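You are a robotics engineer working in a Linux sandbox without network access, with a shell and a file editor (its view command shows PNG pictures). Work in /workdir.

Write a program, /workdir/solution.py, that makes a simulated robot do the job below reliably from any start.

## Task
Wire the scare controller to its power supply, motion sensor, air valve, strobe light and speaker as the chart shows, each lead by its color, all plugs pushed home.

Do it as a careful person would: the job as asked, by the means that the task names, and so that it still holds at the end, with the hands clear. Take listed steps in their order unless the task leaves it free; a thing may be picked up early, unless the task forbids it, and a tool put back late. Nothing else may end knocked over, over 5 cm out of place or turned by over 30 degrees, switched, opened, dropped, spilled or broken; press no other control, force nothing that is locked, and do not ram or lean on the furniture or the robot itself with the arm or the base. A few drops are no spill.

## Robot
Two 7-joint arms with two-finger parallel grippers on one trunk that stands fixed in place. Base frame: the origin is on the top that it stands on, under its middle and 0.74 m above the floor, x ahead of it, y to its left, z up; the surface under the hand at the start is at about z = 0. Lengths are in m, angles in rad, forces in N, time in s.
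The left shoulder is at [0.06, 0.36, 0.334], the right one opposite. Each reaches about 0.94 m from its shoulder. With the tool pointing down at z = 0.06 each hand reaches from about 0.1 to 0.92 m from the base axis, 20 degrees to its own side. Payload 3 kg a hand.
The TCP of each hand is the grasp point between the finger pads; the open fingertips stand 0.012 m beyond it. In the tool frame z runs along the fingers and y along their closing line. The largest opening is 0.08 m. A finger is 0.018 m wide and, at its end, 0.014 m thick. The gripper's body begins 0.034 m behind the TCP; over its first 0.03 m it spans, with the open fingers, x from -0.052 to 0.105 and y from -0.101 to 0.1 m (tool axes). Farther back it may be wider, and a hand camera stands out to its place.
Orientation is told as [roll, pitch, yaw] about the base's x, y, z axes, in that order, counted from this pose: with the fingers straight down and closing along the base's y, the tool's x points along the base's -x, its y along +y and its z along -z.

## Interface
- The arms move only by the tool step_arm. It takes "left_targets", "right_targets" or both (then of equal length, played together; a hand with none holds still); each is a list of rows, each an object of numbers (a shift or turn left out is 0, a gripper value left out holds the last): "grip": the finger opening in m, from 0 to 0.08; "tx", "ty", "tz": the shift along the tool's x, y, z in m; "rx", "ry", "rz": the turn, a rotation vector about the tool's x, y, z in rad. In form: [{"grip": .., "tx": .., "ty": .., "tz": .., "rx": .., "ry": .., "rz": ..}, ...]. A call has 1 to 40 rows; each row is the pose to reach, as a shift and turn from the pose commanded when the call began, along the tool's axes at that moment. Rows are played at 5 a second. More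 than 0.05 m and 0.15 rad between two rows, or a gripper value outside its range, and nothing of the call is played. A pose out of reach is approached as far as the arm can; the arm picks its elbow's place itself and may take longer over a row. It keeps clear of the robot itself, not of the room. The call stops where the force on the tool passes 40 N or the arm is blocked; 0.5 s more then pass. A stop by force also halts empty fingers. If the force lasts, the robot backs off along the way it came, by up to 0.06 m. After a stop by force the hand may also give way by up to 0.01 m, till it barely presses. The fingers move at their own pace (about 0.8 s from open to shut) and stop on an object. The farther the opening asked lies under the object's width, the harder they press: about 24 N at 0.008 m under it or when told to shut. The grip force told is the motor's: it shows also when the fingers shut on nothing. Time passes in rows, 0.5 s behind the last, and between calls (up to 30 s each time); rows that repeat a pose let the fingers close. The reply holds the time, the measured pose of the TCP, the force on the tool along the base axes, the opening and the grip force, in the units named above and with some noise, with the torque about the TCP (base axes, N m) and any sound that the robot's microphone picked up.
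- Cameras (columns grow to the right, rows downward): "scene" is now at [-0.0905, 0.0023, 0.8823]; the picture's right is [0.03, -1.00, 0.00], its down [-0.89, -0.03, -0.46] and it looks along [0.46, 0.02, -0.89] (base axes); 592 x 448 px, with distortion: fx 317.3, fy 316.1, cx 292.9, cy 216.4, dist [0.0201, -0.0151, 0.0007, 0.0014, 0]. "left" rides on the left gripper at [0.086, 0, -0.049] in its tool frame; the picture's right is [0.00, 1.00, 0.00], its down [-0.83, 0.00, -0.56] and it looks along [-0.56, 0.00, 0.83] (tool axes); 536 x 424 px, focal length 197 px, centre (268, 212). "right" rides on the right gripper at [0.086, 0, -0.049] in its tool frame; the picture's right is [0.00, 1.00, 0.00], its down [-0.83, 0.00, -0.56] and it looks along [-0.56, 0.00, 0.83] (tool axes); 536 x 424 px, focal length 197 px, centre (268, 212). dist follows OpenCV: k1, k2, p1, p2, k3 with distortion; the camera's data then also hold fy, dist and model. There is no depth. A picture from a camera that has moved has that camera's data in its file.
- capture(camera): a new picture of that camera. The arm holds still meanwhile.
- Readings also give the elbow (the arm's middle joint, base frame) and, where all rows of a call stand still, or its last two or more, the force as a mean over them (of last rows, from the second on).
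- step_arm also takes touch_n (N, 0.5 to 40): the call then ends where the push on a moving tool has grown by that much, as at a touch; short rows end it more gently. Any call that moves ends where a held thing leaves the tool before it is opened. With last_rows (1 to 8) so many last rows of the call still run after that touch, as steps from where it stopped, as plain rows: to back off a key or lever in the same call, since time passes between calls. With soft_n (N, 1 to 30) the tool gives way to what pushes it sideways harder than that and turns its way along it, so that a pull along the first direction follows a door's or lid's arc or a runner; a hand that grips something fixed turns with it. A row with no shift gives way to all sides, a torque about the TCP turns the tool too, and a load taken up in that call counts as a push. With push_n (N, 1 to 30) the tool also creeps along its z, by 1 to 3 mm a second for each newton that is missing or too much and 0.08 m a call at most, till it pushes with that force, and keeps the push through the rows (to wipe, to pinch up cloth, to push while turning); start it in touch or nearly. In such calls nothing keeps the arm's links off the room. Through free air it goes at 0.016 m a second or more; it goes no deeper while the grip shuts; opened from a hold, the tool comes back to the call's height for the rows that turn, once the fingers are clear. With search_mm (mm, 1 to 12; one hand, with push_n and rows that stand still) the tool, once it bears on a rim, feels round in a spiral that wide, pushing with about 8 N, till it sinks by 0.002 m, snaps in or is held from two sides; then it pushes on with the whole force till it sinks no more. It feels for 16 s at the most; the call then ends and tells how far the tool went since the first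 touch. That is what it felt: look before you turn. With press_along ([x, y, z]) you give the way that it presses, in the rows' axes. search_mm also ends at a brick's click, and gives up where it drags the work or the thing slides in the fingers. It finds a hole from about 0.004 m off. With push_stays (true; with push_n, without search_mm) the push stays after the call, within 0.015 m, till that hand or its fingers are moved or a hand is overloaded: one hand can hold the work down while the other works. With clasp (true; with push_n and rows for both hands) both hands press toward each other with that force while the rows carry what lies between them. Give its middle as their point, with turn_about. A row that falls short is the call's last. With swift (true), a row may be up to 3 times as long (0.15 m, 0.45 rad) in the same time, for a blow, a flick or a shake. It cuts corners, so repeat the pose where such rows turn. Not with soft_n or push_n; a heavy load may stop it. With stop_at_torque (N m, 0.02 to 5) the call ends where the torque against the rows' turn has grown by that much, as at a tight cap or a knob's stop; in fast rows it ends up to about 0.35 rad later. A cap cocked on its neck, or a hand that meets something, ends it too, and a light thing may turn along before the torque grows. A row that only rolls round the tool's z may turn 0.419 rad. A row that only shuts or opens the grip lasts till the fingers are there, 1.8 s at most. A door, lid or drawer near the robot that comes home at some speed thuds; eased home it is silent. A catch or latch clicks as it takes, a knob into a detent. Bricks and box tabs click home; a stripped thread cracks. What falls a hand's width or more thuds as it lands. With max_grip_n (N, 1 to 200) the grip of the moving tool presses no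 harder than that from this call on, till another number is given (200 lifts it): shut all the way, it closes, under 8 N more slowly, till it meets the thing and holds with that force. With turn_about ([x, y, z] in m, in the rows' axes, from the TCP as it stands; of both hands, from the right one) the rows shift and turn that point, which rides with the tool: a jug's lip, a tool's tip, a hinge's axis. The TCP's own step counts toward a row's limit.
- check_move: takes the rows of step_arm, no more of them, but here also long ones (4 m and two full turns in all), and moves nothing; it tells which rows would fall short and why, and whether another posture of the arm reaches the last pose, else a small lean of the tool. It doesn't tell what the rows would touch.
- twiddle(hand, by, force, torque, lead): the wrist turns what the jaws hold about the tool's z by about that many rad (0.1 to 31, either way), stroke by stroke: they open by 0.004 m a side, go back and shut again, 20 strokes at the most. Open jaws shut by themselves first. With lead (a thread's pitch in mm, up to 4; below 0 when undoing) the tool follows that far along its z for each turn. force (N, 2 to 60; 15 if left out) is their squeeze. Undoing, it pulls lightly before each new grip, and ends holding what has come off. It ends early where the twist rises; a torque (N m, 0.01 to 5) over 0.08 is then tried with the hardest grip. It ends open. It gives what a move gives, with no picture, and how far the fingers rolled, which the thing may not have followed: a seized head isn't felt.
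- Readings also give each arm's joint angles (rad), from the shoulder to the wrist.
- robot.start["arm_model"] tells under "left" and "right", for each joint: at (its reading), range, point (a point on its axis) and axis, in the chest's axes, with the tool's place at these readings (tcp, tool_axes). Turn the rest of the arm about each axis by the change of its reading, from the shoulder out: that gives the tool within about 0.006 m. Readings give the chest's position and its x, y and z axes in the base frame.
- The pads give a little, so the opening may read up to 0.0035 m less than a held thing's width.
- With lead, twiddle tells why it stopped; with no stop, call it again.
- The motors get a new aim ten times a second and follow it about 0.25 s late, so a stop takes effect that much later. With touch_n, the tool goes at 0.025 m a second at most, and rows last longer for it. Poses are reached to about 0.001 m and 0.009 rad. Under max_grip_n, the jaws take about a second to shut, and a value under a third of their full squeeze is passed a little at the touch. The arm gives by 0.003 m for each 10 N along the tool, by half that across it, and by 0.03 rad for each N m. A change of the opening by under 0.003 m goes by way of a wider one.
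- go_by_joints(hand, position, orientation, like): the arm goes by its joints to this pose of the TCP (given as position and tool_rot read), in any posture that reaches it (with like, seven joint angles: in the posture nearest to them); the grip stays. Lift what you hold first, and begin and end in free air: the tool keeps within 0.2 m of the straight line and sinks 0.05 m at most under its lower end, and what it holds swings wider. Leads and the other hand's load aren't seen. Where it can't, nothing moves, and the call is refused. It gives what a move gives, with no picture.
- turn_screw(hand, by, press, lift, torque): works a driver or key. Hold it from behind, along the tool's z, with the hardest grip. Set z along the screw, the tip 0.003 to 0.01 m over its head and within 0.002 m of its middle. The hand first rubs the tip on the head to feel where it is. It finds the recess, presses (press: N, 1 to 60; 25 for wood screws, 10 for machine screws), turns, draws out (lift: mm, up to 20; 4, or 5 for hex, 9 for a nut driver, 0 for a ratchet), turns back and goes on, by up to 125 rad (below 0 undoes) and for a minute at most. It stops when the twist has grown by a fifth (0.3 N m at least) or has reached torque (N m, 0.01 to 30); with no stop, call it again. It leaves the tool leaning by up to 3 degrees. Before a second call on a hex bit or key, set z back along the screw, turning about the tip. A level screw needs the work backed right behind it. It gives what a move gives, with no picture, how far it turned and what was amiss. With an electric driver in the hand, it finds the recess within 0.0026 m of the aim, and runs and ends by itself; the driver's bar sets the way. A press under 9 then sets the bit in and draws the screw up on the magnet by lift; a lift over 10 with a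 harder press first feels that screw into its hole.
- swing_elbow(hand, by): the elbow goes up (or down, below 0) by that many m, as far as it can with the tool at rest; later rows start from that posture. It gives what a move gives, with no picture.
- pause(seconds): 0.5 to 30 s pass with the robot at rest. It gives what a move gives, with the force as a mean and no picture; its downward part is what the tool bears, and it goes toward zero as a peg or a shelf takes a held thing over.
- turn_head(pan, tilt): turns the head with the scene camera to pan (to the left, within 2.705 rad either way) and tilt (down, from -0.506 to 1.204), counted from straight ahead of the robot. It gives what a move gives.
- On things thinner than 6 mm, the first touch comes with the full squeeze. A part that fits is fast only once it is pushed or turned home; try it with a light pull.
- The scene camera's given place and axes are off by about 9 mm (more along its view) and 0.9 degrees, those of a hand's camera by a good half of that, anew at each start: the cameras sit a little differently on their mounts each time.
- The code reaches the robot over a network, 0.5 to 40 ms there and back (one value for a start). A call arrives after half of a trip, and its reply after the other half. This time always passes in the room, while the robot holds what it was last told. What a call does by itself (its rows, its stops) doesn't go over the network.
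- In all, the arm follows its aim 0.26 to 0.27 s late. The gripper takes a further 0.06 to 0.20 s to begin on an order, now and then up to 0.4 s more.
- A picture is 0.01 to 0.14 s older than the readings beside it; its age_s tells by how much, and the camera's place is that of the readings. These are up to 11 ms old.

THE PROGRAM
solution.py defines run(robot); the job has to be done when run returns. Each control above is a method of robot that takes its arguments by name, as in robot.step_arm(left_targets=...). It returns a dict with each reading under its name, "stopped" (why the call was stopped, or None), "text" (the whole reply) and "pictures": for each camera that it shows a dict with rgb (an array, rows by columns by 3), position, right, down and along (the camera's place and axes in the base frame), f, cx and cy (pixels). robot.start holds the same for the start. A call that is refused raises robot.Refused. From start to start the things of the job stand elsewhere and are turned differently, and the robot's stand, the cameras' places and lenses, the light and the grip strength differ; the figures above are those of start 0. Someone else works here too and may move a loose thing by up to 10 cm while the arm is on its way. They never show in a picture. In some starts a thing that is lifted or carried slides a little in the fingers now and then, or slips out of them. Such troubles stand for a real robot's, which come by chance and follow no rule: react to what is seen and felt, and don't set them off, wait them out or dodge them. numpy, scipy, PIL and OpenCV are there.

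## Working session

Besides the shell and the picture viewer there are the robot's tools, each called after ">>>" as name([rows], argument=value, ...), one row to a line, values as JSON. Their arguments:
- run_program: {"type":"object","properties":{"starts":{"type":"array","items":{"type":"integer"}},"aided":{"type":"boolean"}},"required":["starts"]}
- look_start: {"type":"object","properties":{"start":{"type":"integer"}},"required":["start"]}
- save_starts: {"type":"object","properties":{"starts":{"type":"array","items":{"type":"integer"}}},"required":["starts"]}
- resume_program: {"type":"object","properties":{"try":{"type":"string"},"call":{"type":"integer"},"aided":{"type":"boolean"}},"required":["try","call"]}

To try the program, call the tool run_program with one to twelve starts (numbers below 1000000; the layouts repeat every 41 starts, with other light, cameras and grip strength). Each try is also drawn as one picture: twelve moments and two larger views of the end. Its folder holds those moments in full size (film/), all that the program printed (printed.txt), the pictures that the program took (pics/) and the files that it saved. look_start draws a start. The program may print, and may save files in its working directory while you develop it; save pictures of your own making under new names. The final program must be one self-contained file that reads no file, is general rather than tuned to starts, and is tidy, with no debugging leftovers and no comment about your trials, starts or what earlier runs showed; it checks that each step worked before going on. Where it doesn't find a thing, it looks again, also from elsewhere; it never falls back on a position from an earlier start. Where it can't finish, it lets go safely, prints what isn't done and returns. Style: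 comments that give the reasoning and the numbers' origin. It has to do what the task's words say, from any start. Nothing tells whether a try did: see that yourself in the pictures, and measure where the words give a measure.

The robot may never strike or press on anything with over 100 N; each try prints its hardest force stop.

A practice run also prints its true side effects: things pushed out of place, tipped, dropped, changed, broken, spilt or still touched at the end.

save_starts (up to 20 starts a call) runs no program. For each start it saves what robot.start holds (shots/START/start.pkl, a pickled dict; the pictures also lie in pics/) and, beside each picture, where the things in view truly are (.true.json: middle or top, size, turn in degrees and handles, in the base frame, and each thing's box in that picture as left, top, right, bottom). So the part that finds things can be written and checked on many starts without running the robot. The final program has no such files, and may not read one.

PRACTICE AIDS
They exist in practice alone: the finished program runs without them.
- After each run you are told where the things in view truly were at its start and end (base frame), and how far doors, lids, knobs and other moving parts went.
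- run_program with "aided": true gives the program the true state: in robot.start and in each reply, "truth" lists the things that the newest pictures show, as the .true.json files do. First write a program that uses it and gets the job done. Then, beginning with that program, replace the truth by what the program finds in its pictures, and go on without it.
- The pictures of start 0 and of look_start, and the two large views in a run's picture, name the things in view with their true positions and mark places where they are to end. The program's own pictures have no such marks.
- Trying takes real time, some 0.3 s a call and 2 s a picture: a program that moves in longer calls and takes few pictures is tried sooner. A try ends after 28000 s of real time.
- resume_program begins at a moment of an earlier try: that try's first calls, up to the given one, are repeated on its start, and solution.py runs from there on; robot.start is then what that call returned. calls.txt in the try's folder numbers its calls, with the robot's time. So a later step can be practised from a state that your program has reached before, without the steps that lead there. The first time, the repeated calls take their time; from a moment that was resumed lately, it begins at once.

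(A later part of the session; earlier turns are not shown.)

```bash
                for hand in self.hands:
                    hand.mount = mounts[hand.name]
            return len(sockets) >= 3

        for hand in self.hands:
            self.use(hand)
            side = -hand.side
            self.read_wiring()
            if not any(sight(self.over_board(x, y, 0.15, 0.0, 0.2), rough=True)
                       for x, y in ((-0.05, 0.0), (-0.02, 0.02), (-0.08, -0.02))):
                raise Trouble("the controller's sockets are not in sight")
            views = [(-0.03, 0.04 * side, 0.115, -0.7 * side, 0.35), (-0.10, 0.0, 0.11, 0.0, -0.2),
                     (-0.03, -0.04 * side, 0.115, 0.7 * side, 0.35),
                     (-0.04, 0.21 * side - 0.03, 0.11, 0.0, 0.3)]
            if sum(sight(self.over_board(*view)) for view in views) < 3:
                raise Trouble("too few sockets were seen to measure the board")
        if self.wiring is None:
            raise Trouble("the chart could not be read")

    def read_wiring(self):
        for x, y in ((0.0, 0.0), (0.02, -0.04), (0.02, 0.04), (-0.03, 0.0)):
            if self.wiring is None:
                self.wiring = read_chart(self.look_from(self.over_board(x, y, 0.24, 0.0, 0.7), 0), self.board)

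    def survey(self):
        """Two views from 0.3 m straight above cover the bench; a mishap shifts them a little."""
        nudge = 0.03 * np.sin(2.0 * self.mishaps["look"])
        poses = [self.over_board(-0.03 - abs(nudge), y + nudge, 0.22, 0.0, DOWNWARD) for y in (0.13, -0.22)]
        for pose in poses:
            pose[1] = self.hand.side * max(self.hand.side * pose[1], -0.22)      # within reach
        poses.sort(key=lambda pose: abs(pose[1] - self.hand.pose[1]))
        return Bench([self.look_from(pose) for pose in poses], self.board)

    # ---- choosing
    def loose_ends(self, bench, colour):
        """(plug, socket) for the lead's free ends: the left plug goes to the left socket."""
        sockets = [s for s in self.wiring[colour] if s not in self.filled]
        plugs = sorted(bench.plugs[colour], key=lambda plug: -plug.match)[:len(sockets)]
        if len(plugs) == len(sockets):
            return list(zip(sorted(plugs, key=lambda plug: -plug.centre[1]), sockets))
        # A plug is hidden.  It is taken to lie where its cable goes out of sight.
        if plugs:
            start = plugs[0].place([-0.025, 0.0, 0.0])
        elif len(sockets) == 1:
            start = self.board.socket(sum(self.wiring[colour]) - sockets[0]) - 0.03 * heading(self.board.yaw)
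        else:
            start = self.board.to_base(GRID.reshape(-1, 3)[bench.maps[colour].argmax()])
        course = bench.trace(colour, start)
        if len(course) < 20:
            return []
        dx, dy, _ = course[-1] - course[-10]
        hidden = Plug(colour, course[-1], turn_z(np.arctan2(dy, dx))).changed([0.025, 0, 0, 0, 0, 0])
        return list(zip(sorted(plugs + [hidden], key=lambda plug: -plug.centre[1]), sockets))

    def fate_of_mate(self, mate, plug, socket):
        """What speaks against plugging this end first: a stiff cable pushes its other plug away."""
        entry = self.board.socket(socket) - 0.04 * heading(self.board.yaw)
        pushed = np.linalg.norm(mate.centre - plug.centre) - np.linalg.norm(mate.centre - entry) - 0.10
        ends_at = mate.centre + pushed * mate.axes[:, 0]
        return 3.0 * max(pushed, 0.0) + 1.5 * (abs(ends_at[1]) > 0.36)

    def choose(self, bench):
        ends = {colour: self.loose_ends(bench, colour) for colour, sockets in self.wiring.items()
                if not self.filled.issuperset(sockets)}

        def depth(plug):
            return -self.board.from_base(plug.centre)[0]

        # One lead is finished before the next; the one nearest the board goes first, while
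        # no plugs stand out of the sockets above it.
        def urgency(colour):
            return (self.mishaps[colour] // 4, colour != self.colour,
                    min((depth(plug) for plug, _ in ends[colour]), default=1.0))

        for colour in sorted(ends, key=urgency):
            steps = []
            for plug, socket in ends[colour]:
                step = Planner(self, bench, plug, socket).best_step()
                if step:
                    step.cost += sum(self.fate_of_mate(mate, plug, socket)
                                     for mate, _ in ends[colour] if mate is not plug)
                    steps.append(step)
                dbg("option", colour, socket, plug.centre, round(np.degrees(plug.yaw)), "m%.2f c%.2f" % (plug.match, plug.covered), step and (round(step.cost, 2), step.grasp.kind, step.grasp.hand.name, step.place))
            if steps:
                self.colour = colour
                return min(steps, key=lambda step: step.cost)
        return None

    # ---- handling
    def aim(self, step, views):
        """The thing to be taken, as the close views show it."""
        thing = step.thing
        if step.grasp.kind == CABLE:
            across = np.arange(-0.008, 0.0081, 0.0005)
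            points = np.stack(np.meshgrid(np.arange(-0.006, 0.0061, 0.002), across, [0.0], indexing="ij"), -1)
            own = views[-1].sample(views[-1].shares[thing.colour], thing.place(points[:, :, 0])).mean(axis=0)
            if own.max() < 0.5:
                raise Trouble("the cable is not where it was")
            return thing.changed([0.0, np.average(across, weights=own ** 2), 0.0, 0.0, 0.0, 0.0])
        # One view can't tell height from distance; two, from different heights, can.
        spread = (0.004, 0.004, 0.003, 0.0, 0.12, 0.15) if len(views) > 1 else LYING
        plug = fit_plug(views, thing, spread)
        dbg("aim", len(views), plug.centre, np.degrees([plug.yaw, np.arcsin(plug.axes[2, 0])]), "m%.2f c%.2f" % (plug.match, plug.covered), truth_near(plug))
        if plug.match < 0.6 or np.linalg.norm(plug.centre - thing.centre) > 0.012:
            raise Trouble("the plug is not where it was")
        plug.centre[2] = max(plug.centre[2], PLUG_HALF_WIDTH)
        return plug

    def take(self, step):
        """Come straight down on the thing, looking twice, and shut.  Gives it in tool axes."""
        hand, grasp, thing = self.hand, step.grasp, step.thing
        pose = grasp.pose(thing, step.yaw)
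        views = []
        for height in (0.09, 0.032):
            hand.move(shifted(pose, [0.0, 0.0, height]), grip=grasp.opening, hold=2)
            views.append(hand.look())
            thing = self.aim(step, views)
            pose = grasp.pose(thing, step.yaw)
        above = shifted(pose, [0.0, 0.0, 0.017])
        hand.move(above)
        hand.settle(above, 0.0009)
        if not hand.try_move(pose, step=0.0025, touch_n=4.0) and hand.pose[2] > pose[2] + 0.003:
            raise Trouble("a finger landed on something")
        hand.grip(0.0)
        least, most = HELD_WIDTH[grasp.kind]
        if not least < hand.width < most:
            raise Trouble(f"the fingers shut to {hand.width:.4f} m")
        return in_tool_axes(thing, hand.pose)

    def lay_down(self, step):
        hand = self.hand
        lifted = shifted(hand.pose, [0.0, 0.0, 0.04])
        above = shifted(step.place, [0.0, 0.0, 0.04])
        hand.move(lifted, above, shifted(step.place, [0.0, 0.0, 0.012]), step=0.025)
        hand.try_move(shifted(step.place, [0.0, 0.0, 0.001]), step=0.003, touch_n=4.0)
        hand.grip(step.grasp.opening)
        self.mishaps[step.socket, "moved"] += 1

    def inspect(self, held):
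        """How the plug sits between the fingers now, in tool axes."""
        hand = self.hand
        view, pose = hand.look(), hand.pose
        axes = tool_axes(pose)
        # The pads centre and square the plug; it can only slide and tip between them.
        tip = np.arctan2(held.axes[2, 0], -held.axes[0, 0])
        square = Rotation.from_euler("y", tip).as_matrix() @ DOWN
        guess = Plug(held.colour, pose[:3] + axes @ (held.centre * [1, 0, 1]), axes @ square)
        plug = fit_plug([view], guess, (0.0015, 0.0005, 0.003, 0.0, 0.12, 0.02))
        seen = in_tool_axes(plug, pose)
        dbg("held", held.centre, np.degrees(tip), "->", seen.centre, np.degrees(np.arctan2(seen.axes[2, 0], -seen.axes[0, 0])), "m%.2f c%.2f" % (plug.match, plug.covered), truth_near(plug))
        if plug.match < 0.5:
            raise Trouble("the plug does not sit in the fingers as it should")
        seen.centre[1] = 0.0
        return seen

    def push(self, socket, held, roll):
        """Push the held plug into the socket; tells whether it was heard to snap in."""
        hand, forward = self.hand, heading(self.board.yaw)

        def at(gap):
            return socket_pose(self.board, socket, held, gap, roll)

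        def snapped():
            return "snap" in self.reading["text"].split("heard:")[-1] and "heard:" in self.reading["text"]

        hand.move(at_height(at(STAND_OFF + 0.005), 0.09), at(STAND_OFF), step=0.02, hold=1)
        hand.settle(at(STAND_OFF))
        # The plug takes about 8 N to go in; 1 mm a row keeps a stop at the rim gentle.
        hand.try_move(at(-0.004), step=0.0012, touch_n=16.0)
        dbg("pushed", (at(0)[:3] - hand.pose[:3]) * 1000, snapped())
        if snapped():
            return True
        hand.play([hand.pose] * 5, push_n=18.0, search_mm=6.0,
                  press_along=[float(v) for v in forward @ tool_axes(hand.pose)])
        dbg("searched", (at(0)[:3] - hand.pose[:3]) * 1000, snapped())
        if snapped():
            return True
        hand.try_move(at(STAND_OFF), step=0.005)
        return False

    def plug_in(self, step, held):
        hand, socket = self.hand, step.socket
        # Drawing back along the cable while lifting keeps it slack.
        lifted = at_height(shifted(hand.pose, -0.015 * step.thing.axes[:, 0]), CARRY_Z)
        hand.move(shifted(hand.pose, [0.0, 0.0, 0.02]), lifted, step=0.025)
        for _ in range(2):
            hand.move(self.inspection_pose(socket), step=0.03, hold=1)
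            held = self.inspect(held)
            if self.push(socket, held, step.roll):
                self.filled.add(socket)
                hand.grip(0.026)
                return
            hand.move(at_height(hand.pose, CARRY_Z), step=0.025)
        raise Trouble("the plug did not go in")

    def inspection_pose(self, socket):
        """In front of the socket, tipped so that the held plug shows against the bench."""
        pose = self.over_board(-0.09, SOCKET_Y[socket], CARRY_Z, 0.0, -0.3)
        for _ in range(30):
            if self.hand.reaches(pose, 0.005):
                break
            pose[1] -= 0.01 * np.sign(pose[1])
        return pose

    def let_go(self):
        """Lay down whatever the hand holds, and lift it clear."""
        hand = self.hand
        if hand.width > 0.0005 and hand.read("grasp_force") > 3.0:
            if hand.pose[2] > 0.03:
                pose = hand.pose
                spot = self.board.from_base(pose[:3])
                spot[0] = min(spot[0], -0.13)
                above = make_pose(self.board.to_base(spot), pose[3], LEAN)
                hand.try_move(above, at_height(above, 0.035), step=0.025)
                hand.try_move(at_height(hand.pose, 0.019), step=0.003, touch_n=4.0)
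            hand.grip(hand.width + 0.012)
        if hand.pose[2] < CARRY_Z:
            hand.try_move(shifted(hand.pose, [0.0, 0.0, 0.02]), at_height(hand.pose, 0.12), step=0.03)

    def carry_out(self, step):
        self.use(step.grasp.hand)
        pose = step.grasp.pose(step.thing, step.yaw)
        route = [shifted(pose, [0.0, 0.0, 0.09]), pose]
        if step.place is None:
            held = in_tool_axes(step.thing, pose)
            route += [route[0], self.inspection_pose(step.socket)]
            route += [socket_pose(self.board, step.socket, held, gap, step.roll) for gap in (STAND_OFF, -0.003)]
        else:
            route += [step.place]
        if not self.hand.can_follow(*route):
            self.mishaps[step.socket, step.grasp.kind, self.hand] += 2
            raise Trouble("the arm can't make that move")
        held = self.take(step)
        if step.place is None:
            self.plug_in(step, held)
        else:
            self.lay_down(step)

    def wire(self):
        for _ in range(60):
            if len(self.filled) == len(SOCKETS):
                return
            step = self.choose(self.survey())
            if step is None:
                self.mishaps["look"] += 1
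                if self.mishaps["look"] > 5:
                    return
                continue
            note("step", self.reading["clock"], step.thing.colour, step.socket, step.grasp.kind, step.grasp.hand.name, "in" if step.place is None else "move", round(step.cost, 2))
            dbg(step.grasp, step.yaw, step.roll)
            try:
                self.carry_out(step)
            except Trouble as trouble:
                print(f"{step.thing.colour} lead: {trouble}")
                self.mishaps[step.socket, step.grasp.kind] += 1
                self.mishaps[step.thing.colour] += 1
            self.let_go()


def run(robot):
    job = Job(robot)
    try:
        job.find_board()
        job.calibrate()
        job.wire()
    except (Trouble, robot.Refused) as trouble:
        print(f"Stopped: {trouble}")
    if job.hand:
        job.let_go()
        job.survey()  # dbg(
        job.park(job.hand)
    print("Sockets still empty:", sorted(set(range(10)) - job.filled))
E
cat >> harness.py <<'E'
NOTES = []
def note(*a):
    dbg('==', *a); NOTES.append(' '.join(map(str, a[1:])))
def truth_near(plug):
    T = [t for t in (SPY.truth or []) if t['name'] == plug.colour + ' plug']
    if not T: return ''
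    t = min(T, key=lambda t: np.linalg.norm(plug.centre - t['centre']))
    c = plug.place([0.002 * (plug.colour in ('yellow', 'green')), 0, 0])
    return 'ERR %s tilt %s/%.0f yaw %s' % (((c - t['centre']) @ plug.axes * 1000).round(1), t['tilt'], 90 - np.degrees(np.arcsin(plug.axes[2, 0])), t['yaw'])
E
cat > build.sh <<'E'
cd /workdir/dev
cat p1_geom.py p2_board.py p3_leads.py p4_bench.py p5_hand.py p6_plan.py p7_job.py > all.py
if [ "$1" = final ]; then grep -v -E '^\s*(dbg|note)\(|# dbg\(' all.py > ../solution.py; else cat all.py harness.py > ../solution.py; fi
python3 -m py_compile ../solution.py
E
bash build.sh
cat > t8.py <<'E'
from logs import *
import time
dbg=print
exec(open('all.py').read())
A=pickle.load(open('../tmp/cal.pkl','rb'))
for (b,M,S),run in zip(A,('009_start3','009_start16','009_start20','009_start24')):
    L=load_log(run); b=Board(*b)
    vs=[View(L[i]['picture'],M[L[i]['camera']]) for i in (10,11)]
    for v in vs:
        for box in (PLATE,DEVICES): v.mark_dark(b.to_base(box_corners(box)))
    class R: start=L[0]
    J=Job(R); J.board=b; J.hand=J.hands[1]; J.wiring={'yellow': (1, 2), 'red': (6, 7), 'green': (4, 9), 'blue': (5, 8), 'black': (0, 3)}
    B=Bench(vs,b); print(run)
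    for c in HUES:
        J.colour=c; t=time.time(); J.choose(B); print('   ',round(time.time()-t,1))
E
python3 t8.py
```

```text
009_start3
option yellow 1 [0.332  0.2747 0.007 ] 102 m0.76 c0.00 (np.float64(0.0), 'across', 'right', None)
option yellow 2 [ 0.4299 -0.1871  0.0074] -84 m0.74 c0.00 (np.float64(4.0), 'along', 'right', array([ 0.3143, -0.1305,  0.0215,  0.0974,  0.4   ,  0.    ]))
    0.2
option red 6 [0.292  0.1538 0.0075] 95 m0.79 c0.00 (np.float64(2.18), 'across', 'right', None)
option red 7 [ 0.2504 -0.314   0.0074] -95 m0.81 c0.00 (np.float64(1.47), 'along', 'left', array([ 0.2765, -0.2949,  0.0226, -3.233 ,  0.09  ,  0.    ]))
    0.4
option green 4 [0.2678 0.3166 0.0071] 94 m0.83 c0.00 (np.float64(1.93), 'across', 'right', None)
option green 9 [ 0.2883 -0.2247  0.007 ] -89 m0.81 c0.00 (np.float64(0.17), 'across', 'left', None)
    0.0
option blue 5 [0.4203 0.14   0.0077] 85 m0.76 c0.00 (np.float64(3.19), 'along', 'right', array([ 0.2257,  0.1407,  0.0219, -0.0895,  0.33  ,  0.    ]))
option blue 8 [ 0.3548 -0.3277  0.0077] -98 m0.79 c0.00 (np.float64(1.33), 'along', 'left', array([ 0.3187, -0.3097,  0.0226, -0.1392,  0.09  ,  0.    ]))
    0.5
option black 0 [0.2871 0.2467 0.0073] 79 m0.83 c0.00 (np.float64(0.52), 'across', 'right', None)
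option black 3 [ 0.2095 -0.2211  0.0075] -100 m0.83 c0.00 (np.float64(2.32), 'across', 'left', None)
    0.0
009_start16
option yellow 1 [0.3326 0.1726 0.0072] 101 m0.76 c0.00 (np.float64(0.0), 'across', 'right', None)
option yellow 2 [ 0.422  -0.2897  0.0079] -79 m0.75 c0.00 (np.float64(4.06), 'along', 'left', array([ 0.2102, -0.2014,  0.0215,  0.1873,  0.4   ,  0.    ]))
    0.3
option red 6 [0.2328 0.0979 0.0073] 93 m0.83 c0.00 (np.float64(1.92), 'across', 'right', None)
option red 7 [ 0.2553 -0.3754  0.0075] -88 m0.83 c0.00 (np.float64(1.53), 'along', 'left', array([ 0.2774, -0.3507,  0.0226, -3.4022,  0.09  ,  0.    ]))
    0.4
option green 4 [0.2416 0.2622 0.0062] 99 m0.84 c0.00 (np.float64(0.0), 'across', 'right', None)
option green 9 [0.2421 0.2612 0.0071] 99 m0.84 c0.00 (np.float64(2.12), 'across', 'right', None)
    0.0
option blue 5 [0.3726 0.0661 0.0078] 93 m0.80 c0.00 (np.float64(3.05), 'along', 'right', array([0.32  , 0.0396, 0.0226, 0.0505, 0.09  , 0.    ]))
option blue 8 [ 0.3766 -0.4053  0.0077] -90 m0.81 c0.00 None
    0.6
option black 0 [ 0.2608 -0.0401  0.0075] 106 m0.79 c0.00 (np.float64(0.52), 'across', 'right', None)
option black 3 [ 0.3184 -0.5092  0.0071] -87 m0.79 c0.00 (np.float64(0.83), 'across', 'right', None)
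    0.0
009_start20
option yellow 1 [0.3804 0.2793 0.0073] 90 m0.76 c0.00 (np.float64(1.33), 'along', 'right', array([ 0.2901,  0.3106,  0.0226, -0.0011,  0.09  ,  0.    ]))
option yellow 2 [ 0.3713 -0.1928  0.0075] -90 m0.76 c0.00 (np.float64(3.91), 'along', 'left', array([ 0.2444, -0.1993,  0.0226, -0.0086,  0.09  ,  0.    ]))
    0.5
option red 6 [0.325  0.1645 0.0074] 87 m0.80 c0.00 (np.float64(0.59), 'across', 'right', None)
option red 7 [ 0.2788 -0.3044  0.0073] -96 m0.84 c0.00 (np.float64(0.45), 'across', 'left', None)
    0.0
option green 4 [0.3436 0.4007 0.0071] 83 m0.82 c0.00 (np.float64(0.5), 'across', 'right', None)
option green 9 [ 0.2678 -0.137   0.0072] -98 m0.83 c0.00 (np.float64(0.59), 'across', 'left', None)
    0.0
option blue 5 [0.4008 0.1643 0.0077] 91 m0.78 c0.00 (np.float64(1.45), 'along', 'right', array([0.29  , 0.2356, 0.0226, 0.0186, 0.09  , 0.    ]))
option blue 8 [ 0.3899 -0.3101  0.0076] -90 m0.80 c0.00 (np.float64(1.76), 'along', 'left', array([ 0.2444, -0.2144,  0.0226,  0.0082,  0.09  ,  0.    ]))
    0.5
option black 0 [0.287  0.0766 0.0062] 100 m0.73 c0.00 (np.float64(0.56), 'across', 'right', None)
option black 3 [ 0.3455 -0.3943  0.0067] -84 m0.80 c0.00 (np.float64(0.79), 'across', 'left', None)
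    0.0
009_start24
option yellow 1 [0.4258 0.3161 0.0071] 83 m0.79 c0.00 (np.float64(1.81), 'along', 'right', array([ 0.272 ,  0.2154,  0.0222, -0.1253,  0.25  ,  0.    ]))
option yellow 2 [0.4256 0.3156 0.0072] 83 m0.79 c0.00 (np.float64(1.82), 'along', 'right', array([ 0.2721,  0.2154,  0.0222, -0.1271,  0.25  ,  0.    ]))
    0.5
option red 6 [0.3371 0.1601 0.0073] 69 m0.80 c0.00 (np.float64(1.76), 'across', 'right', None)
option red 7 [ 0.2485 -0.3047  0.0073] -98 m0.81 c0.00 (np.float64(1.54), 'along', 'left', array([ 0.2761, -0.3403,  0.0226, -3.2897,  0.09  ,  0.    ]))
    0.3
option green 4 [0.3314 0.3451 0.0071] 82 m0.81 c0.00 (np.float64(0.46), 'across', 'right', None)
option green 9 [ 0.2442 -0.1908  0.0071] -100 m0.81 c0.00 (np.float64(0.62), 'across', 'left', None)
    0.0
option blue 5 [0.4229 0.1447 0.0078] 86 m0.76 c0.00 (np.float64(3.15), 'along', 'right', array([ 0.2708,  0.1853,  0.0219, -0.0775,  0.33  ,  0.    ]))
option blue 8 [ 0.4233 -0.3289  0.0077] -89 m0.77 c0.00 (np.float64(1.56), 'along', 'left', array([ 0.3147, -0.3253,  0.0219,  0.0105,  0.33  ,  0.    ]))
    0.4
option black 0 [0.2265 0.2454 0.007 ] 84 m0.83 c0.00 (np.float64(0.25), 'across', 'right', None)
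option black 3 [ 0.1641 -0.2248  0.0069] -99 m0.83 c0.00 (np.float64(2.21), 'across', 'left', None)
    0.0
```

```bash
cd /workdir; ls; ls dev runs; wc -l dev/*.py; cat dev/build.sh
```

```text
__pycache__
dev
pics
runs
shots
solution.py
start0
tmp
dev:
all.py
build.sh
harness.py
logs.py
p1_geom.py
p2_board.py
p3_leads.py
p4_bench.py
p5_hand.py
p6_plan.py
p7_job.py
t1.py
t2.py
t3.py
t4.py
t5.py
t6.py
t7.py
t8.py
t_board.py
x_collect.py

runs:
002_start1
004_start0
005_start0
006_start0
007_start14
008_start14
009_start16
009_start20
009_start24
009_start3
  1261 dev/all.py
    59 dev/harness.py
    14 dev/logs.py
   145 dev/p1_geom.py
    99 dev/p2_board.py
   178 dev/p3_leads.py
   101 dev/p4_bench.py
   107 dev/p5_hand.py
   296 dev/p6_plan.py
   335 dev/p7_job.py
    16 dev/t1.py
    18 dev/t2.py
    12 dev/t3.py
    22 dev/t4.py
    16 dev/t5.py
    26 dev/t6.py
    16 dev/t7.py
    15 dev/t8.py
    25 dev/t_board.py
    44 dev/x_collect.py
  2805 total
cd /workdir/dev
cat p1_geom.py p2_board.py p3_leads.py p4_bench.py p5_hand.py p6_plan.py p7_job.py > all.py
if [ "$1" = final ]; then grep -v -E '^\s*(dbg|note)\(|# dbg\(' all.py > ../solution.py; else cat all.py harness.py > ../solution.py; fi
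python3 -m py_compile ../solution.py
```

```bash
cd /workdir/dev; cat p1_geom.py p2_board.py
```

```text
import collections
import dataclasses
import functools
import itertools

import cv2
import numpy as np
from scipy import ndimage, sparse
from scipy.optimize import least_squares, minimize
from scipy.sparse.csgraph import dijkstra
from scipy.spatial.transform import Rotation

# ---------------------------------------------------------------- the job's things
# Board frame: origin on the bench under the controller's middle socket, x into the
# devices' front faces, y to the left, z up.  Sizes were measured in hand-camera
# pictures and by touch; where the board stands is found anew in every run.
SOCKET_Y = np.array([0.270, 0.170, 0.088, 0.044, 0.0, -0.044, -0.088, -0.170, -0.263, -0.370])
SOCKET_Z = 0.042
SOCKETS = np.stack([np.zeros(10), SOCKET_Y, np.full(10, SOCKET_Z)], axis=1)
CONTROLLER = ((0.0, 0.090), (-0.113, 0.113), (0.014, 0.078))
PLATE = ((-0.013, 0.110), (-0.416, 0.333), (0.0, 0.014))
DEVICES = ((0.0, 0.100), (-0.410, 0.320), (0.0, 0.078))
FIXTURES = [PLATE, DEVICES,
            ((0.010, 0.050), (0.150, 0.190), (0.0, 0.098)),          # the sensor's dome
            ((0.028, 0.070), (-0.192, -0.148), (0.0, 0.112)),        # the valve's fittings
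            ((-0.228, 0.100), (0.381, 0.700), (0.0, 0.020)),         # the stand of other parts
            ((-0.228, 0.100), (0.395, 0.700), (0.0, 0.100)),         # and what is on it
            ((-0.600, 0.400), (-0.900, -0.600), (0.0, 2.0))]         # the wall on the right
CABLE_LENGTH = {"yellow": 0.43, "red": 0.43, "green": 0.50, "blue": 0.43, "black": 0.43}

HANDS = ("left", "right")
DOWN = np.diag([-1.0, 1.0, -1.0])        # the tool's axes at zero roll, pitch and yaw


def turn_z(angle):
    c, s = np.cos(angle), np.sin(angle)
    return np.array([[c, -s, 0.0], [s, c, 0.0], [0.0, 0.0, 1.0]])


def make_pose(position, yaw=0.0, lean=0.0, roll=0.0):
    """A tool pose: it faces along yaw with its camera behind, the fingers lean forward,
    and the whole hand is then rolled about the level line that it faces along."""
    return np.array([*position, yaw, lean, roll], float)


def tool_axes(pose):
    return Rotation.from_euler("ZXY", [pose[3], pose[5], -pose[4]]).as_matrix() @ DOWN


def shifted(pose, shift):
    return pose + np.r_[shift, 0.0, 0.0, 0.0]


def at_height(pose, z):
    return shifted(pose, [0.0, 0.0, z - pose[2]])


def heading(angle):
    return np.array([np.cos(angle), np.sin(angle), 0.0])


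def wrap(angle):
    return (angle + np.pi) % (2 * np.pi) - np.pi


def box_corners(box):
    return np.array([[x, y, z] for x in box[0] for y in box[1] for z in box[2]])


class Board:
    """The place of the device board in the base frame."""

    def __init__(self, x, y, yaw):
        self.origin = np.array([x, y, 0.0])
        self.yaw = yaw
        self.axes = turn_z(yaw)

    def to_base(self, points):
        return np.asarray(points, float) @ self.axes.T + self.origin

    def from_base(self, points):
        return (np.asarray(points, float) - self.origin) @ self.axes

    def socket(self, index):
        return self.to_base(SOCKETS[index])


class View:
    """One picture with its camera; mount is a correction (shift, turn) in camera axes."""

    def __init__(self, picture, mount=np.zeros(6)):
        self.picture = picture
        self.rgb = picture["rgb"]
        axes = np.stack([picture[k] for k in ("right", "down", "along")], axis=1)
        self.position = picture["position"] + axes @ mount[:3]
        self.axes = axes @ Rotation.from_rotvec(mount[3:]).as_matrix()
        self.focal = np.array([picture["f"], picture.get("fy", picture["f"])])
        self.centre = np.array([picture["cx"], picture["cy"]]) - 0.5
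        self.dist = picture.get("dist")
        self.dark = np.zeros(self.rgb.shape[:2], np.uint8)   # where black can't be told

    def shares(self):
        shares = colour_shares(self.rgb)
        shares["black"] *= 1 - self.dark
        return shares

    def mark_dark(self, corners):
        """Note a dark convex thing, against which a black lead doesn't show."""
        pairs = np.array(list(itertools.combinations(corners, 2)))
        points = np.linspace(pairs[:, 0], pairs[:, 1], 30).reshape(-1, 3)
        points = points[(points - self.position) @ self.axes[:, 2] > 0.02]
        if len(points):
            cv2.fillConvexPoly(self.dark, cv2.convexHull(np.int32(self.project(points).round())), 1)

    def trusted(self, pixels, colour):
        return 1.0 - (colour == "black") * self.dark[pixels[:, 1], pixels[:, 0]]

    def project(self, points):
        local = (np.asarray(points, float) - self.position) @ self.axes
        flat = local[..., :2] / np.maximum(local[..., 2:], 1e-3)
        if self.dist is not None:
            k1, k2, p1, p2, k3 = self.dist
            x, y = flat[..., 0], flat[..., 1]
            r2 = np.minimum(x * x + y * y, 2.0)
            gain = 1 + r2 * (k1 + r2 * (k2 + r2 * k3))
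            flat = np.stack([x * gain + 2 * p1 * x * y + p2 * (r2 + 2 * x * x),
                             y * gain + p1 * (r2 + 2 * y * y) + 2 * p2 * x * y], axis=-1)
        return flat * self.focal + self.centre

    def on_level(self, pixels, z):
        """Where the rays through these pixels meet the height z (distortion left out)."""
        flat = (np.asarray(pixels, float) - self.centre) / self.focal
        rays = np.concatenate([flat, np.ones_like(flat[..., :1])], axis=-1) @ self.axes.T
        return self.position + rays * (z - self.position[2]) / np.minimum(rays[..., 2:], -1e-3)

    def sample(self, image, points, outside=0.0):
        """The image's values at a 2-D array of points in space."""
        pixels = np.clip(self.project(points), -1e4, 1e4).astype(np.float32)
        return cv2.remap(image, pixels[..., 0], pixels[..., 1], cv2.INTER_LINEAR,
                         borderMode=cv2.BORDER_CONSTANT, borderValue=(outside,) * 4)


def shoulder(side):
    return np.array([0.06, 0.36 * side, 0.334])


# ---------------------------------------------------------------- finding the board
def is_orange(rgb):
    """The controller's paint, by colour ratios so that brightness doesn't matter."""
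    red, green, blue = np.moveaxis(rgb.astype(np.float32) + 4, -1, 0)
    return (red > 1.65 * green) & (red < 4.0 * green) & (blue < 0.64 * green)


def rough_board(view):
    """The board to about 0.02 m, from the controller's outline; None if it isn't seen whole."""
    mask = is_orange(view.rgb).astype(np.uint8)
    for operation in (cv2.MORPH_CLOSE, cv2.MORPH_OPEN):      # lettering out, thin things out
        mask = cv2.morphologyEx(mask, operation, np.ones((5, 5)))
    count, labels, stats, centres = cv2.connectedComponentsWithStats(mask)
    if count < 2:
        return None
    largest = 1 + np.argmax(stats[1:, cv2.CC_STAT_AREA])
    mask = (labels == largest).astype(np.float32)

    def mismatch(place):
        drawn = np.zeros(mask.shape, np.uint8)
        corners = view.project(Board(*place).to_base(box_corners(CONTROLLER)))
        cv2.fillConvexPoly(drawn, cv2.convexHull(np.round(corners * 16).astype(np.int32)), 255,
                           cv2.LINE_AA, 4)
        return np.abs(drawn / 255 - mask).sum() / mask.sum()

    middle = view.on_level(centres[largest], np.mean(CONTROLLER[2]))
    guess = np.array([middle[0] - np.mean(CONTROLLER[0]), middle[1], 0.0])
    simplex = np.vstack([guess, guess + np.diag([0.01, 0.01, 0.05])])
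    best = minimize(mismatch, guess, method="Nelder-Mead",
                    options=dict(initial_simplex=simplex, xatol=3e-4, fatol=1e-3))
    return Board(*best.x) if best.fun < 0.3 else None


def round_marks(view, board):
    """Centres (board y, z) of the socket-like marks on the devices' front faces.

    A socket is a dark disc with a metal ring.  The faces are drawn flat, and a place counts
    where the grey values within 11 mm depend on little else than the distance from it.
    """
    cell = 0.0005
    z, y = np.meshgrid(np.arange(0.0, 0.085, cell), np.arange(-0.44, 0.34, cell), indexing="ij")
    points = board.to_base(np.stack([0 * y, y, z], axis=-1))
    face = view.sample(view.rgb.astype(np.float32).mean(axis=2), points)
    seen = view.sample(np.ones(view.rgb.shape[:2], np.float32), points)
    radius = np.hypot(*np.mgrid[-22:23, -22:23])
    whole = (radius <= 22).astype(np.float32)
    mean = cv2.filter2D(face, -1, whole / whole.sum())
    spread = cv2.filter2D(face * face, -1, whole / whole.sum()) - mean ** 2
    explained = np.zeros_like(face)
    for inner in np.arange(0, 22, 1.375):
        ring = ((radius >= inner) & (radius < inner + 1.375)).astype(np.float32)
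        explained += (cv2.filter2D(face, -1, ring / ring.sum()) - mean) ** 2 * ring.sum()
    score = explained / whole.sum() / (spread + 4.0)         # 4: the variance of the grain
    score[cv2.erode(seen, whole.astype(np.uint8)) < 1] = 0
    marks = []
    for row, column in np.argwhere((score > 0.5) & (score == cv2.dilate(score, np.ones((21, 21))))):
        near = np.s_[max(row - 2, 0):row + 3, max(column - 2, 0):column + 3]
        weight = np.maximum(score[near] - 0.85 * score[row, column], 0)
        marks.append([np.average(y[near], weights=weight), np.average(z[near], weights=weight)])
    return np.array(marks).reshape(-1, 2)


def sight_sockets(view, board, rough):
    """{socket: its pixel}.  With a rough board, the controller's row of five is searched for."""
    marks = round_marks(view, board)
    found = {}
    if rough:
        for first, last in itertools.permutations(marks, 2):
            if 0.13 < first[0] - last[0] < 0.23 and abs(first[1] - last[1]) < 0.015:
                gaps = np.linalg.norm(np.linspace(first, last, 5)[:, None] - marks, axis=2)
                if gaps.min(axis=1).max() < 0.003 and abs(first[0] + last[0]) < 0.08:
                    found = dict(zip(range(2, 7), marks[gaps.argmin(axis=1)]))
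    elif len(marks):
        for socket, y in enumerate(SOCKET_Y):
            gaps = np.linalg.norm(marks - [y, SOCKET_Z], axis=1)
            if gaps.min() < 0.012:
                found[socket] = marks[gaps.argmin()]
    return {socket: view.project(board.to_base([0.0, *mark])) for socket, mark in found.items()}


def adjust(board, sightings):
    """The board and both cameras' mounts that explain all (hand, picture, sockets) best.

    Gives the board, {hand: mount} and the typical miss in pixels.
    """
    def misses(values):
        fitted, mounts = Board(*values[:3]), dict(zip(HANDS, values[3:].reshape(2, 6)))
        return np.concatenate([
            (View(picture, mounts[hand]).project(fitted.socket(list(sockets)))
             - list(sockets.values())).ravel() for hand, picture, sockets in sightings])

    # Pixels are good to about 0.4; a mount is off by some 6 mm and half a degree.
    spread = np.tile([0.006] * 3 + [0.01] * 3, 2)
    start = np.r_[board.origin[:2], board.yaw, np.zeros(12)]
    best = least_squares(lambda values: np.r_[misses(values) / 0.4, values[3:] / spread], start,
                         loss="soft_l1", f_scale=2.0, x_scale=0.01).x
    return Board(*best[:3]), dict(zip(HANDS, best[3:].reshape(2, 6))), np.median(abs(misses(best)))
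```

```bash
cd /workdir/dev; cat p3_leads.py p4_bench.py
```

```text
# ---------------------------------------------------------------- seeing the leads
# Hues are (log red/green, log blue/green), which light and shade leave alone.
HUES = {"yellow": (0.21, -1.30), "red": (1.03, -0.11), "green": (-0.66, -0.52),
        "blue": (-0.39, 0.56), "black": (0.02, 0.0)}
BENCH_HUE = np.array([0.10, -0.26], np.float32)


def hues(rgb):
    red, green, blue = np.log(np.moveaxis(rgb.astype(np.float32) + 4, -1, 0))
    return np.stack([red - green, blue - green], axis=-1)


def ramp(values, low, high):
    return np.clip((values - low) / (high - low), 0, 1)


def colour_shares(rgb):
    """For each lead colour, a picture of how much each pixel belongs to it (0 to 1)."""
    hue = hues(cv2.GaussianBlur(rgb.astype(np.float32), (0, 0), 0.6))
    bench = np.linalg.norm(hue - BENCH_HUE, axis=2) < 0.12
    bench_hue = np.median(hue[bench], axis=0) if bench.sum() > 5000 else BENCH_HUE
    hue -= bench_hue
    strength = np.linalg.norm(hue, axis=2) + 1e-6
    shares = {}
    for colour, pure in HUES.items():
        pure = np.float32(pure) - bench_hue
        along = hue @ pure / np.linalg.norm(pure)
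        if colour != "black":
            likeness = 0.91 if colour == "yellow" else 0.80  # orange lies close to yellow
            shares[colour] = (ramp(along / np.linalg.norm(pure), 0.17, 0.70)
                              * ramp(along / strength, likeness, likeness + 0.05))
            continue
        # Black is dark and grey: shadows keep the bench's hue, and stains are lighter.  A
        # far black cable is too thin to show its hue, so any thin dark line counts as well.
        grey = rgb.astype(np.float32).mean(axis=2) + 1
        lit = cv2.blur(grey * bench, (91, 91)) + 0.02 * np.percentile(grey, 70)
        lit /= cv2.blur(bench.astype(np.float32), (91, 91)) + 0.02
        patch = ramp(along, 0.04, 0.15) * ramp(grey / lit, 0.85, 0.62)
        line = ramp(grey / cv2.morphologyEx(grey, cv2.MORPH_CLOSE, np.ones((7, 7))), 0.85, 0.65)
        coloured = cv2.dilate(ramp(np.linalg.norm(hue - pure / 2, axis=2), 0.28, 0.40),
                              np.ones((5, 5)))
        shares[colour] = np.maximum(patch, line) * (1 - coloured)
    return shares


def read_chart(view, board):
    """{colour: (left socket, right socket)} as the chart shows it, or None.

    The chart draws the devices side by side as they stand on the board, the controller in
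    orange, with a plug of the lead's colour under every socket.
    """
    rgb = view.rgb
    mask = is_orange(rgb).astype(np.uint8)
    real = view.project(board.to_base(box_corners(CONTROLLER)))
    cv2.fillConvexPoly(mask, cv2.convexHull(np.int32(real)), 0)
    mask = cv2.morphologyEx(mask, cv2.MORPH_CLOSE, np.ones((7, 7)))
    mask = cv2.morphologyEx(mask, cv2.MORPH_OPEN, np.ones((15, 15)))
    outlines = cv2.findContours(mask, cv2.RETR_EXTERNAL, cv2.CHAIN_APPROX_SIMPLE)[0]
    if not outlines:
        return None
    # The hand's camera hangs upside down: the box's lower edge has the lowest row numbers,
    # and its left end the higher column.
    corners = cv2.boxPoints(cv2.minAreaRect(max(outlines, key=cv2.contourArea)))
    corners = corners[np.argsort(corners[:, 1])]
    right, left = corners[:2][np.argsort(corners[:2, 0])]
    down = corners[:2].mean(axis=0) - corners[2:].mean(axis=0)
    steps = np.arange(-1.3, 2.7, 0.004)                      # in widths of the orange box
    for below in (0.14, 0.2, 0.28, 0.36):                    # in its heights
        line = (left + below * down + steps[:, None] * (right - left)).astype(np.float32)
        strip = cv2.remap(rgb, line[None, :, 0], line[None, :, 1], cv2.INTER_LINEAR,
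                          borderMode=cv2.BORDER_REPLICATE)[0].astype(np.float32)
        ink = strip.min(axis=1) < 0.6 * np.median(strip.min(axis=1))
        runs = [run for run, in ndimage.find_objects(ndimage.label(ink)[0])
                if 3 < run.stop - run.start < 40]
        seen = [hues(np.median(strip[run], axis=0)) for run in runs]
        colours = [min(HUES, key=lambda c: np.linalg.norm(hue - HUES[c])) for hue in seen]
        on_controller = [i for i, run in enumerate(runs) if 0 < steps[run].mean() < 1]
        if sorted(colours) == sorted(2 * list(HUES)) and on_controller == [2, 3, 4, 5, 6]:
            return {c: tuple(i for i in range(10) if colours[i] == c) for c in HUES}
    return None


def prism(rings, squareness):
    """Points round the plug's axis; rings are (place along the axis, half width)."""
    angle = np.linspace(0, 2 * np.pi, 16, endpoint=False)
    reach = (np.abs(np.cos(angle)) ** squareness + np.abs(np.sin(angle)) ** squareness)
    unit = np.stack([np.cos(angle), np.sin(angle)], axis=1) / reach[:, None] ** (1 / squareness)
    return np.array([[x, *(half * point)] for x, half in rings for point in unit])


# A plug's own frame: origin in the middle of its body, x toward the pin.
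PLUG_HALF_LENGTH, PLUG_HALF_WIDTH = 0.015, 0.007
PLUG_BODY = prism([(0.015, 0.0065), (0.012, 0.007), (-0.007, 0.007), (-0.015, 0.0058)], 3.5)
PLUG_SLEEVE = prism([(-0.015, 0.0033), (-0.026, 0.0024)], 2.0)


class Plug:
    def __init__(self, colour, centre, axes):
        self.colour, self.centre, self.axes = colour, np.asarray(centre, float), axes
        self.match = 0.0                 # how well its outline fits the pictures, up to 1
        self.covered = 0.0               # the share of its body that other leads hide

    @property
    def yaw(self):
        return np.arctan2(self.axes[1, 0], self.axes[0, 0])

    def place(self, points):
        return self.centre + np.asarray(points, float) @ self.axes.T

    def changed(self, change):
        """Shifted and turned by these six numbers, in its own frame."""
        turn = Rotation.from_rotvec(change[3:]).as_matrix()
        return Plug(self.colour, self.place(change[:3]), self.axes @ turn)


def depth_inside(corners, pixels):
    """How many pixels each of these lies inside the corners' convex outline."""
    outline = corners[cv2.convexHull(corners.astype(np.float32), returnPoints=False)[:, 0]]
    edges = np.roll(outline, -1, axis=0) - outline
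    inward = edges[:, ::-1] * [-1, 1] / (np.linalg.norm(edges, axis=1, keepdims=True) + 1e-9)
    return (pixels @ inward.T - (outline * inward).sum(axis=1)).min(axis=1)


def plug_depth(view, plug, pixels):
    return np.maximum(*(depth_inside(view.project(plug.place(part)), pixels)
                        for part in (PLUG_BODY, PLUG_SLEEVE)))


def pixels_round(view, plug, reach):
    """The pixels within reach of the plug, with their shares of its own and of other colours."""
    corners = view.project(plug.place(np.vstack([PLUG_BODY, PLUG_SLEEVE])))
    low = np.maximum(corners.min(axis=0) - reach, 0).astype(int)
    high = np.minimum(corners.max(axis=0) + reach + 1, view.rgb.shape[1::-1]).astype(int)
    pixels = np.mgrid[low[0]:max(high[0], low[0]), low[1]:max(high[1], low[1])].reshape(2, -1).T
    pixels = pixels[plug_depth(view, plug, pixels) > -reach]
    at = pixels[:, 1], pixels[:, 0]
    others = [share[at] for colour, share in view.shares.items() if colour != plug.colour]
    return pixels, view.shares[plug.colour][at], np.max(others, axis=0)


def fit_plug(views, guess, spread):
    """The plug near the guess whose outline fits its colour in the views best.

    spread tells how far each of the six numbers of Plug.changed is expected to be off.
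    """
    spread = np.asarray(spread)
    free = spread > 0
    change = np.zeros(6)

    def misses(values, patches, blur):
        change[free] = values * spread[free]
        plug = guess.changed(change)
        parts = [weight * (0.5 + 0.5 * np.tanh(plug_depth(view, plug, pixels) / blur) - own)
                 for view, pixels, own, weight in patches]
        return np.concatenate(parts + [0.6 * values])

    values = np.zeros(free.sum())
    for reach, blur in ((12, 3.0), (4, 1.0)):                # first coarsely, then at the edge
        patches = []
        for view in views:
            pixels, own, other = pixels_round(view, guess.changed(change), reach)
            weight = 1 - ramp(other - own, 0.2, 0.6)         # other leads may hide it
            patches.append((view, pixels, own, weight * view.trusted(pixels, guess.colour)))
        values = least_squares(misses, values, args=(patches, blur), ftol=1e-3, max_nfev=15).x
        change[free] = values * spread[free]
    plug = guess.changed(change)
    matches = []
    for view in views:
        pixels, own, other = pixels_round(view, plug, 3)
        inside = plug_depth(view, plug, pixels) > 0
        weight = view.trusted(pixels, plug.colour) * (other - own < 0.4)
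        matches.append((weight * own * inside).sum() / ((weight * np.maximum(own, inside)).sum() + 9))
        core = depth_inside(view.project(plug.place(PLUG_BODY)), pixels) > 1.5
        plug.covered = max(plug.covered, (core & (other - own > 0.5)).sum() / (core.sum() + 1))
    plug.match = min(matches)
    return plug


# ---------------------------------------------------------------- the bench from above
CELL = 0.002
GRID = np.stack(np.meshgrid(np.arange(-0.42, -0.012, CELL), np.arange(-0.60, 0.46, CELL),
                            [0.006], indexing="ij"), axis=-1)[:, :, 0]
LYING = (0.004, 0.004, 0.001, 0.0, 0.03, 0.3)    # spread of a lying plug about a first guess


class Bench:
    """What the overhead views show: a map for each colour, and the loose plugs."""

    def __init__(self, views, board):
        self.views, self.board = views, board
        points = board.to_base(GRID)
        # Each cell is taken from the view that looks at it most steeply.
        slant = np.array([np.linalg.norm(points - view.position, axis=2)
                          + 9 * (view.sample(1.0 - np.float32(view.dark), points) < 1)
                          for view in views])
        self.seen = slant.min(axis=0) < 9
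        self.seen &= ~((GRID[..., 1] > 0.372) & (GRID[..., 0] > -0.235))     # the stand
        self.seen &= np.linalg.norm(points[..., :2], axis=2) > 0.09          # the mast
        for side in (1, -1):
            self.seen &= np.linalg.norm(points[..., :2] - shoulder(side)[:2], axis=2) > 0.085
        self.maps = {colour: self.seen * np.choose(slant.argmin(axis=0), [
            view.sample(view.shares[colour], points) for view in views]) for colour in HUES}
        self.plugs = {colour: self.find_plugs(colour) for colour in HUES}

    def cell(self, points):
        index = np.round((self.board.from_base(points) - GRID[0, 0]) / CELL).astype(int)
        return tuple(np.clip(index[..., k], 0, GRID.shape[k] - 1) for k in (0, 1))

    def find_plugs(self, colour):
        """The two best plug-shaped patches of this colour, left one first."""
        own = self.maps[colour].astype(np.float32)
        others = np.max([m for c, m in self.maps.items() if c != colour], axis=0)
        filled = np.maximum(own, 0.5 * others).astype(np.float32)    # a lead may lie over it
        x, y = np.mgrid[-9:10, -9:10] * CELL
        angles = np.arange(0, np.pi, np.pi / 12)
        scores = []
        for angle in angles:
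            along, across = (x * np.cos(a) + y * np.sin(a) for a in (angle, angle + np.pi / 2))
            body = np.float32((abs(along) < 0.0125) & (abs(across) < 0.0055))
            scores.append(np.minimum(cv2.filter2D(filled, -1, body / body.sum()),
                                     cv2.filter2D(own, -1, 1.3 * body / body.sum())))
        score = np.max(scores, axis=0)
        plugs = []
        for _ in range(5):
            at = np.unravel_index(score.argmax(), score.shape)
            if score[at] < 0.6:
                break
            centre = self.board.to_base([*GRID[at][:2], PLUG_HALF_WIDTH])
            yaw = self.board.yaw + angles[np.argmax([s[at] for s in scores])]
            view = min(self.views, key=lambda v: np.linalg.norm(v.position - centre))
            # The sleeve and the cable behind it tell the plug's rear from its front.
            both = [fit_plug([view], Plug(colour, centre, turn_z(yaw + turn)), LYING)
                    for turn in (0, np.pi)]
            plug = max(both, key=lambda p: p.match + 0.3 * self.tail(p))
            if plug.match > 0.6:
                plugs.append(plug)
            for spot in (centre, *plug.place([[0.008, 0, 0], [-0.008, 0, 0], [-0.022, 0, 0]])):
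                score[np.linalg.norm((GRID - self.board.from_base(spot))[..., :2], axis=2) < 0.011] = 0
        plugs = sorted(plugs, key=lambda p: -p.match)[:2]
        return sorted(plugs, key=lambda p: -p.centre[1])

    def tail(self, plug):
        """How much cable shows straight behind the plug, up to 1."""
        fan = np.stack(np.meshgrid(np.arange(-0.020, -0.040, -0.002),
                                   np.arange(-0.004, 0.005, 0.002), [0.0], indexing="ij"), axis=-1)
        own = self.maps[plug.colour][self.cell(plug.place(fan[:, :, 0]))]
        return ramp(own.max(axis=1), 0.1, 0.4).mean()

    def cables(self, points, ignore=None):
        """How much of any lead, except the colour to ignore, lies at each of these points."""
        at = self.cell(points)
        return ramp(np.max([m[at] for c, m in self.maps.items() if c != ignore], axis=0), 0.1, 0.4)

    def trace(self, colour, start, end=None):
        """The cable's course from start to end; without an end, as far as it shows."""
        own = self.maps[colour]
        others = np.max([m for c, m in self.maps.items() if c != colour], axis=0)
        # The cheapest way follows the colour, ducks under other leads and avoids bare bench.
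        cost = np.minimum(1 + 24 * ramp(own, 0.3, 0.05), 5 + 20 * ramp(others, 0.3, 0.05))
        cost[~self.seen] = 8
        index = np.arange(cost.size).reshape(cost.shape)
        pairs = [(index[:-1], index[1:], 1.0), (index[:, :-1], index[:, 1:], 1.0),
                 (index[:-1, :-1], index[1:, 1:], 1.41), (index[:-1, 1:], index[1:, :-1], 1.41)]
        first, second = (np.concatenate([pair[k].ravel() for pair in pairs]) for k in (0, 1))
        length = np.concatenate([np.full(pair[0].size, pair[2]) for pair in pairs])
        graph = sparse.csr_matrix((length * (cost.flat[first] + cost.flat[second]) / 2,
                                   (first, second)), shape=(cost.size, cost.size))
        effort, before = dijkstra(graph, False, index[self.cell(start)], return_predecessors=True)
        if end is None:
            node = np.argmax(effort * (own.ravel() > 0.3) * (effort < 0.9 / CELL))
        else:
            node = index[self.cell(end)]
        course = []
        while node >= 0:
            course.append(GRID.reshape(-1, 3)[node])
            node = before[node]
        return self.board.to_base(ndimage.uniform_filter1d(course[::-1], 5, axis=0, mode="nearest"))
```

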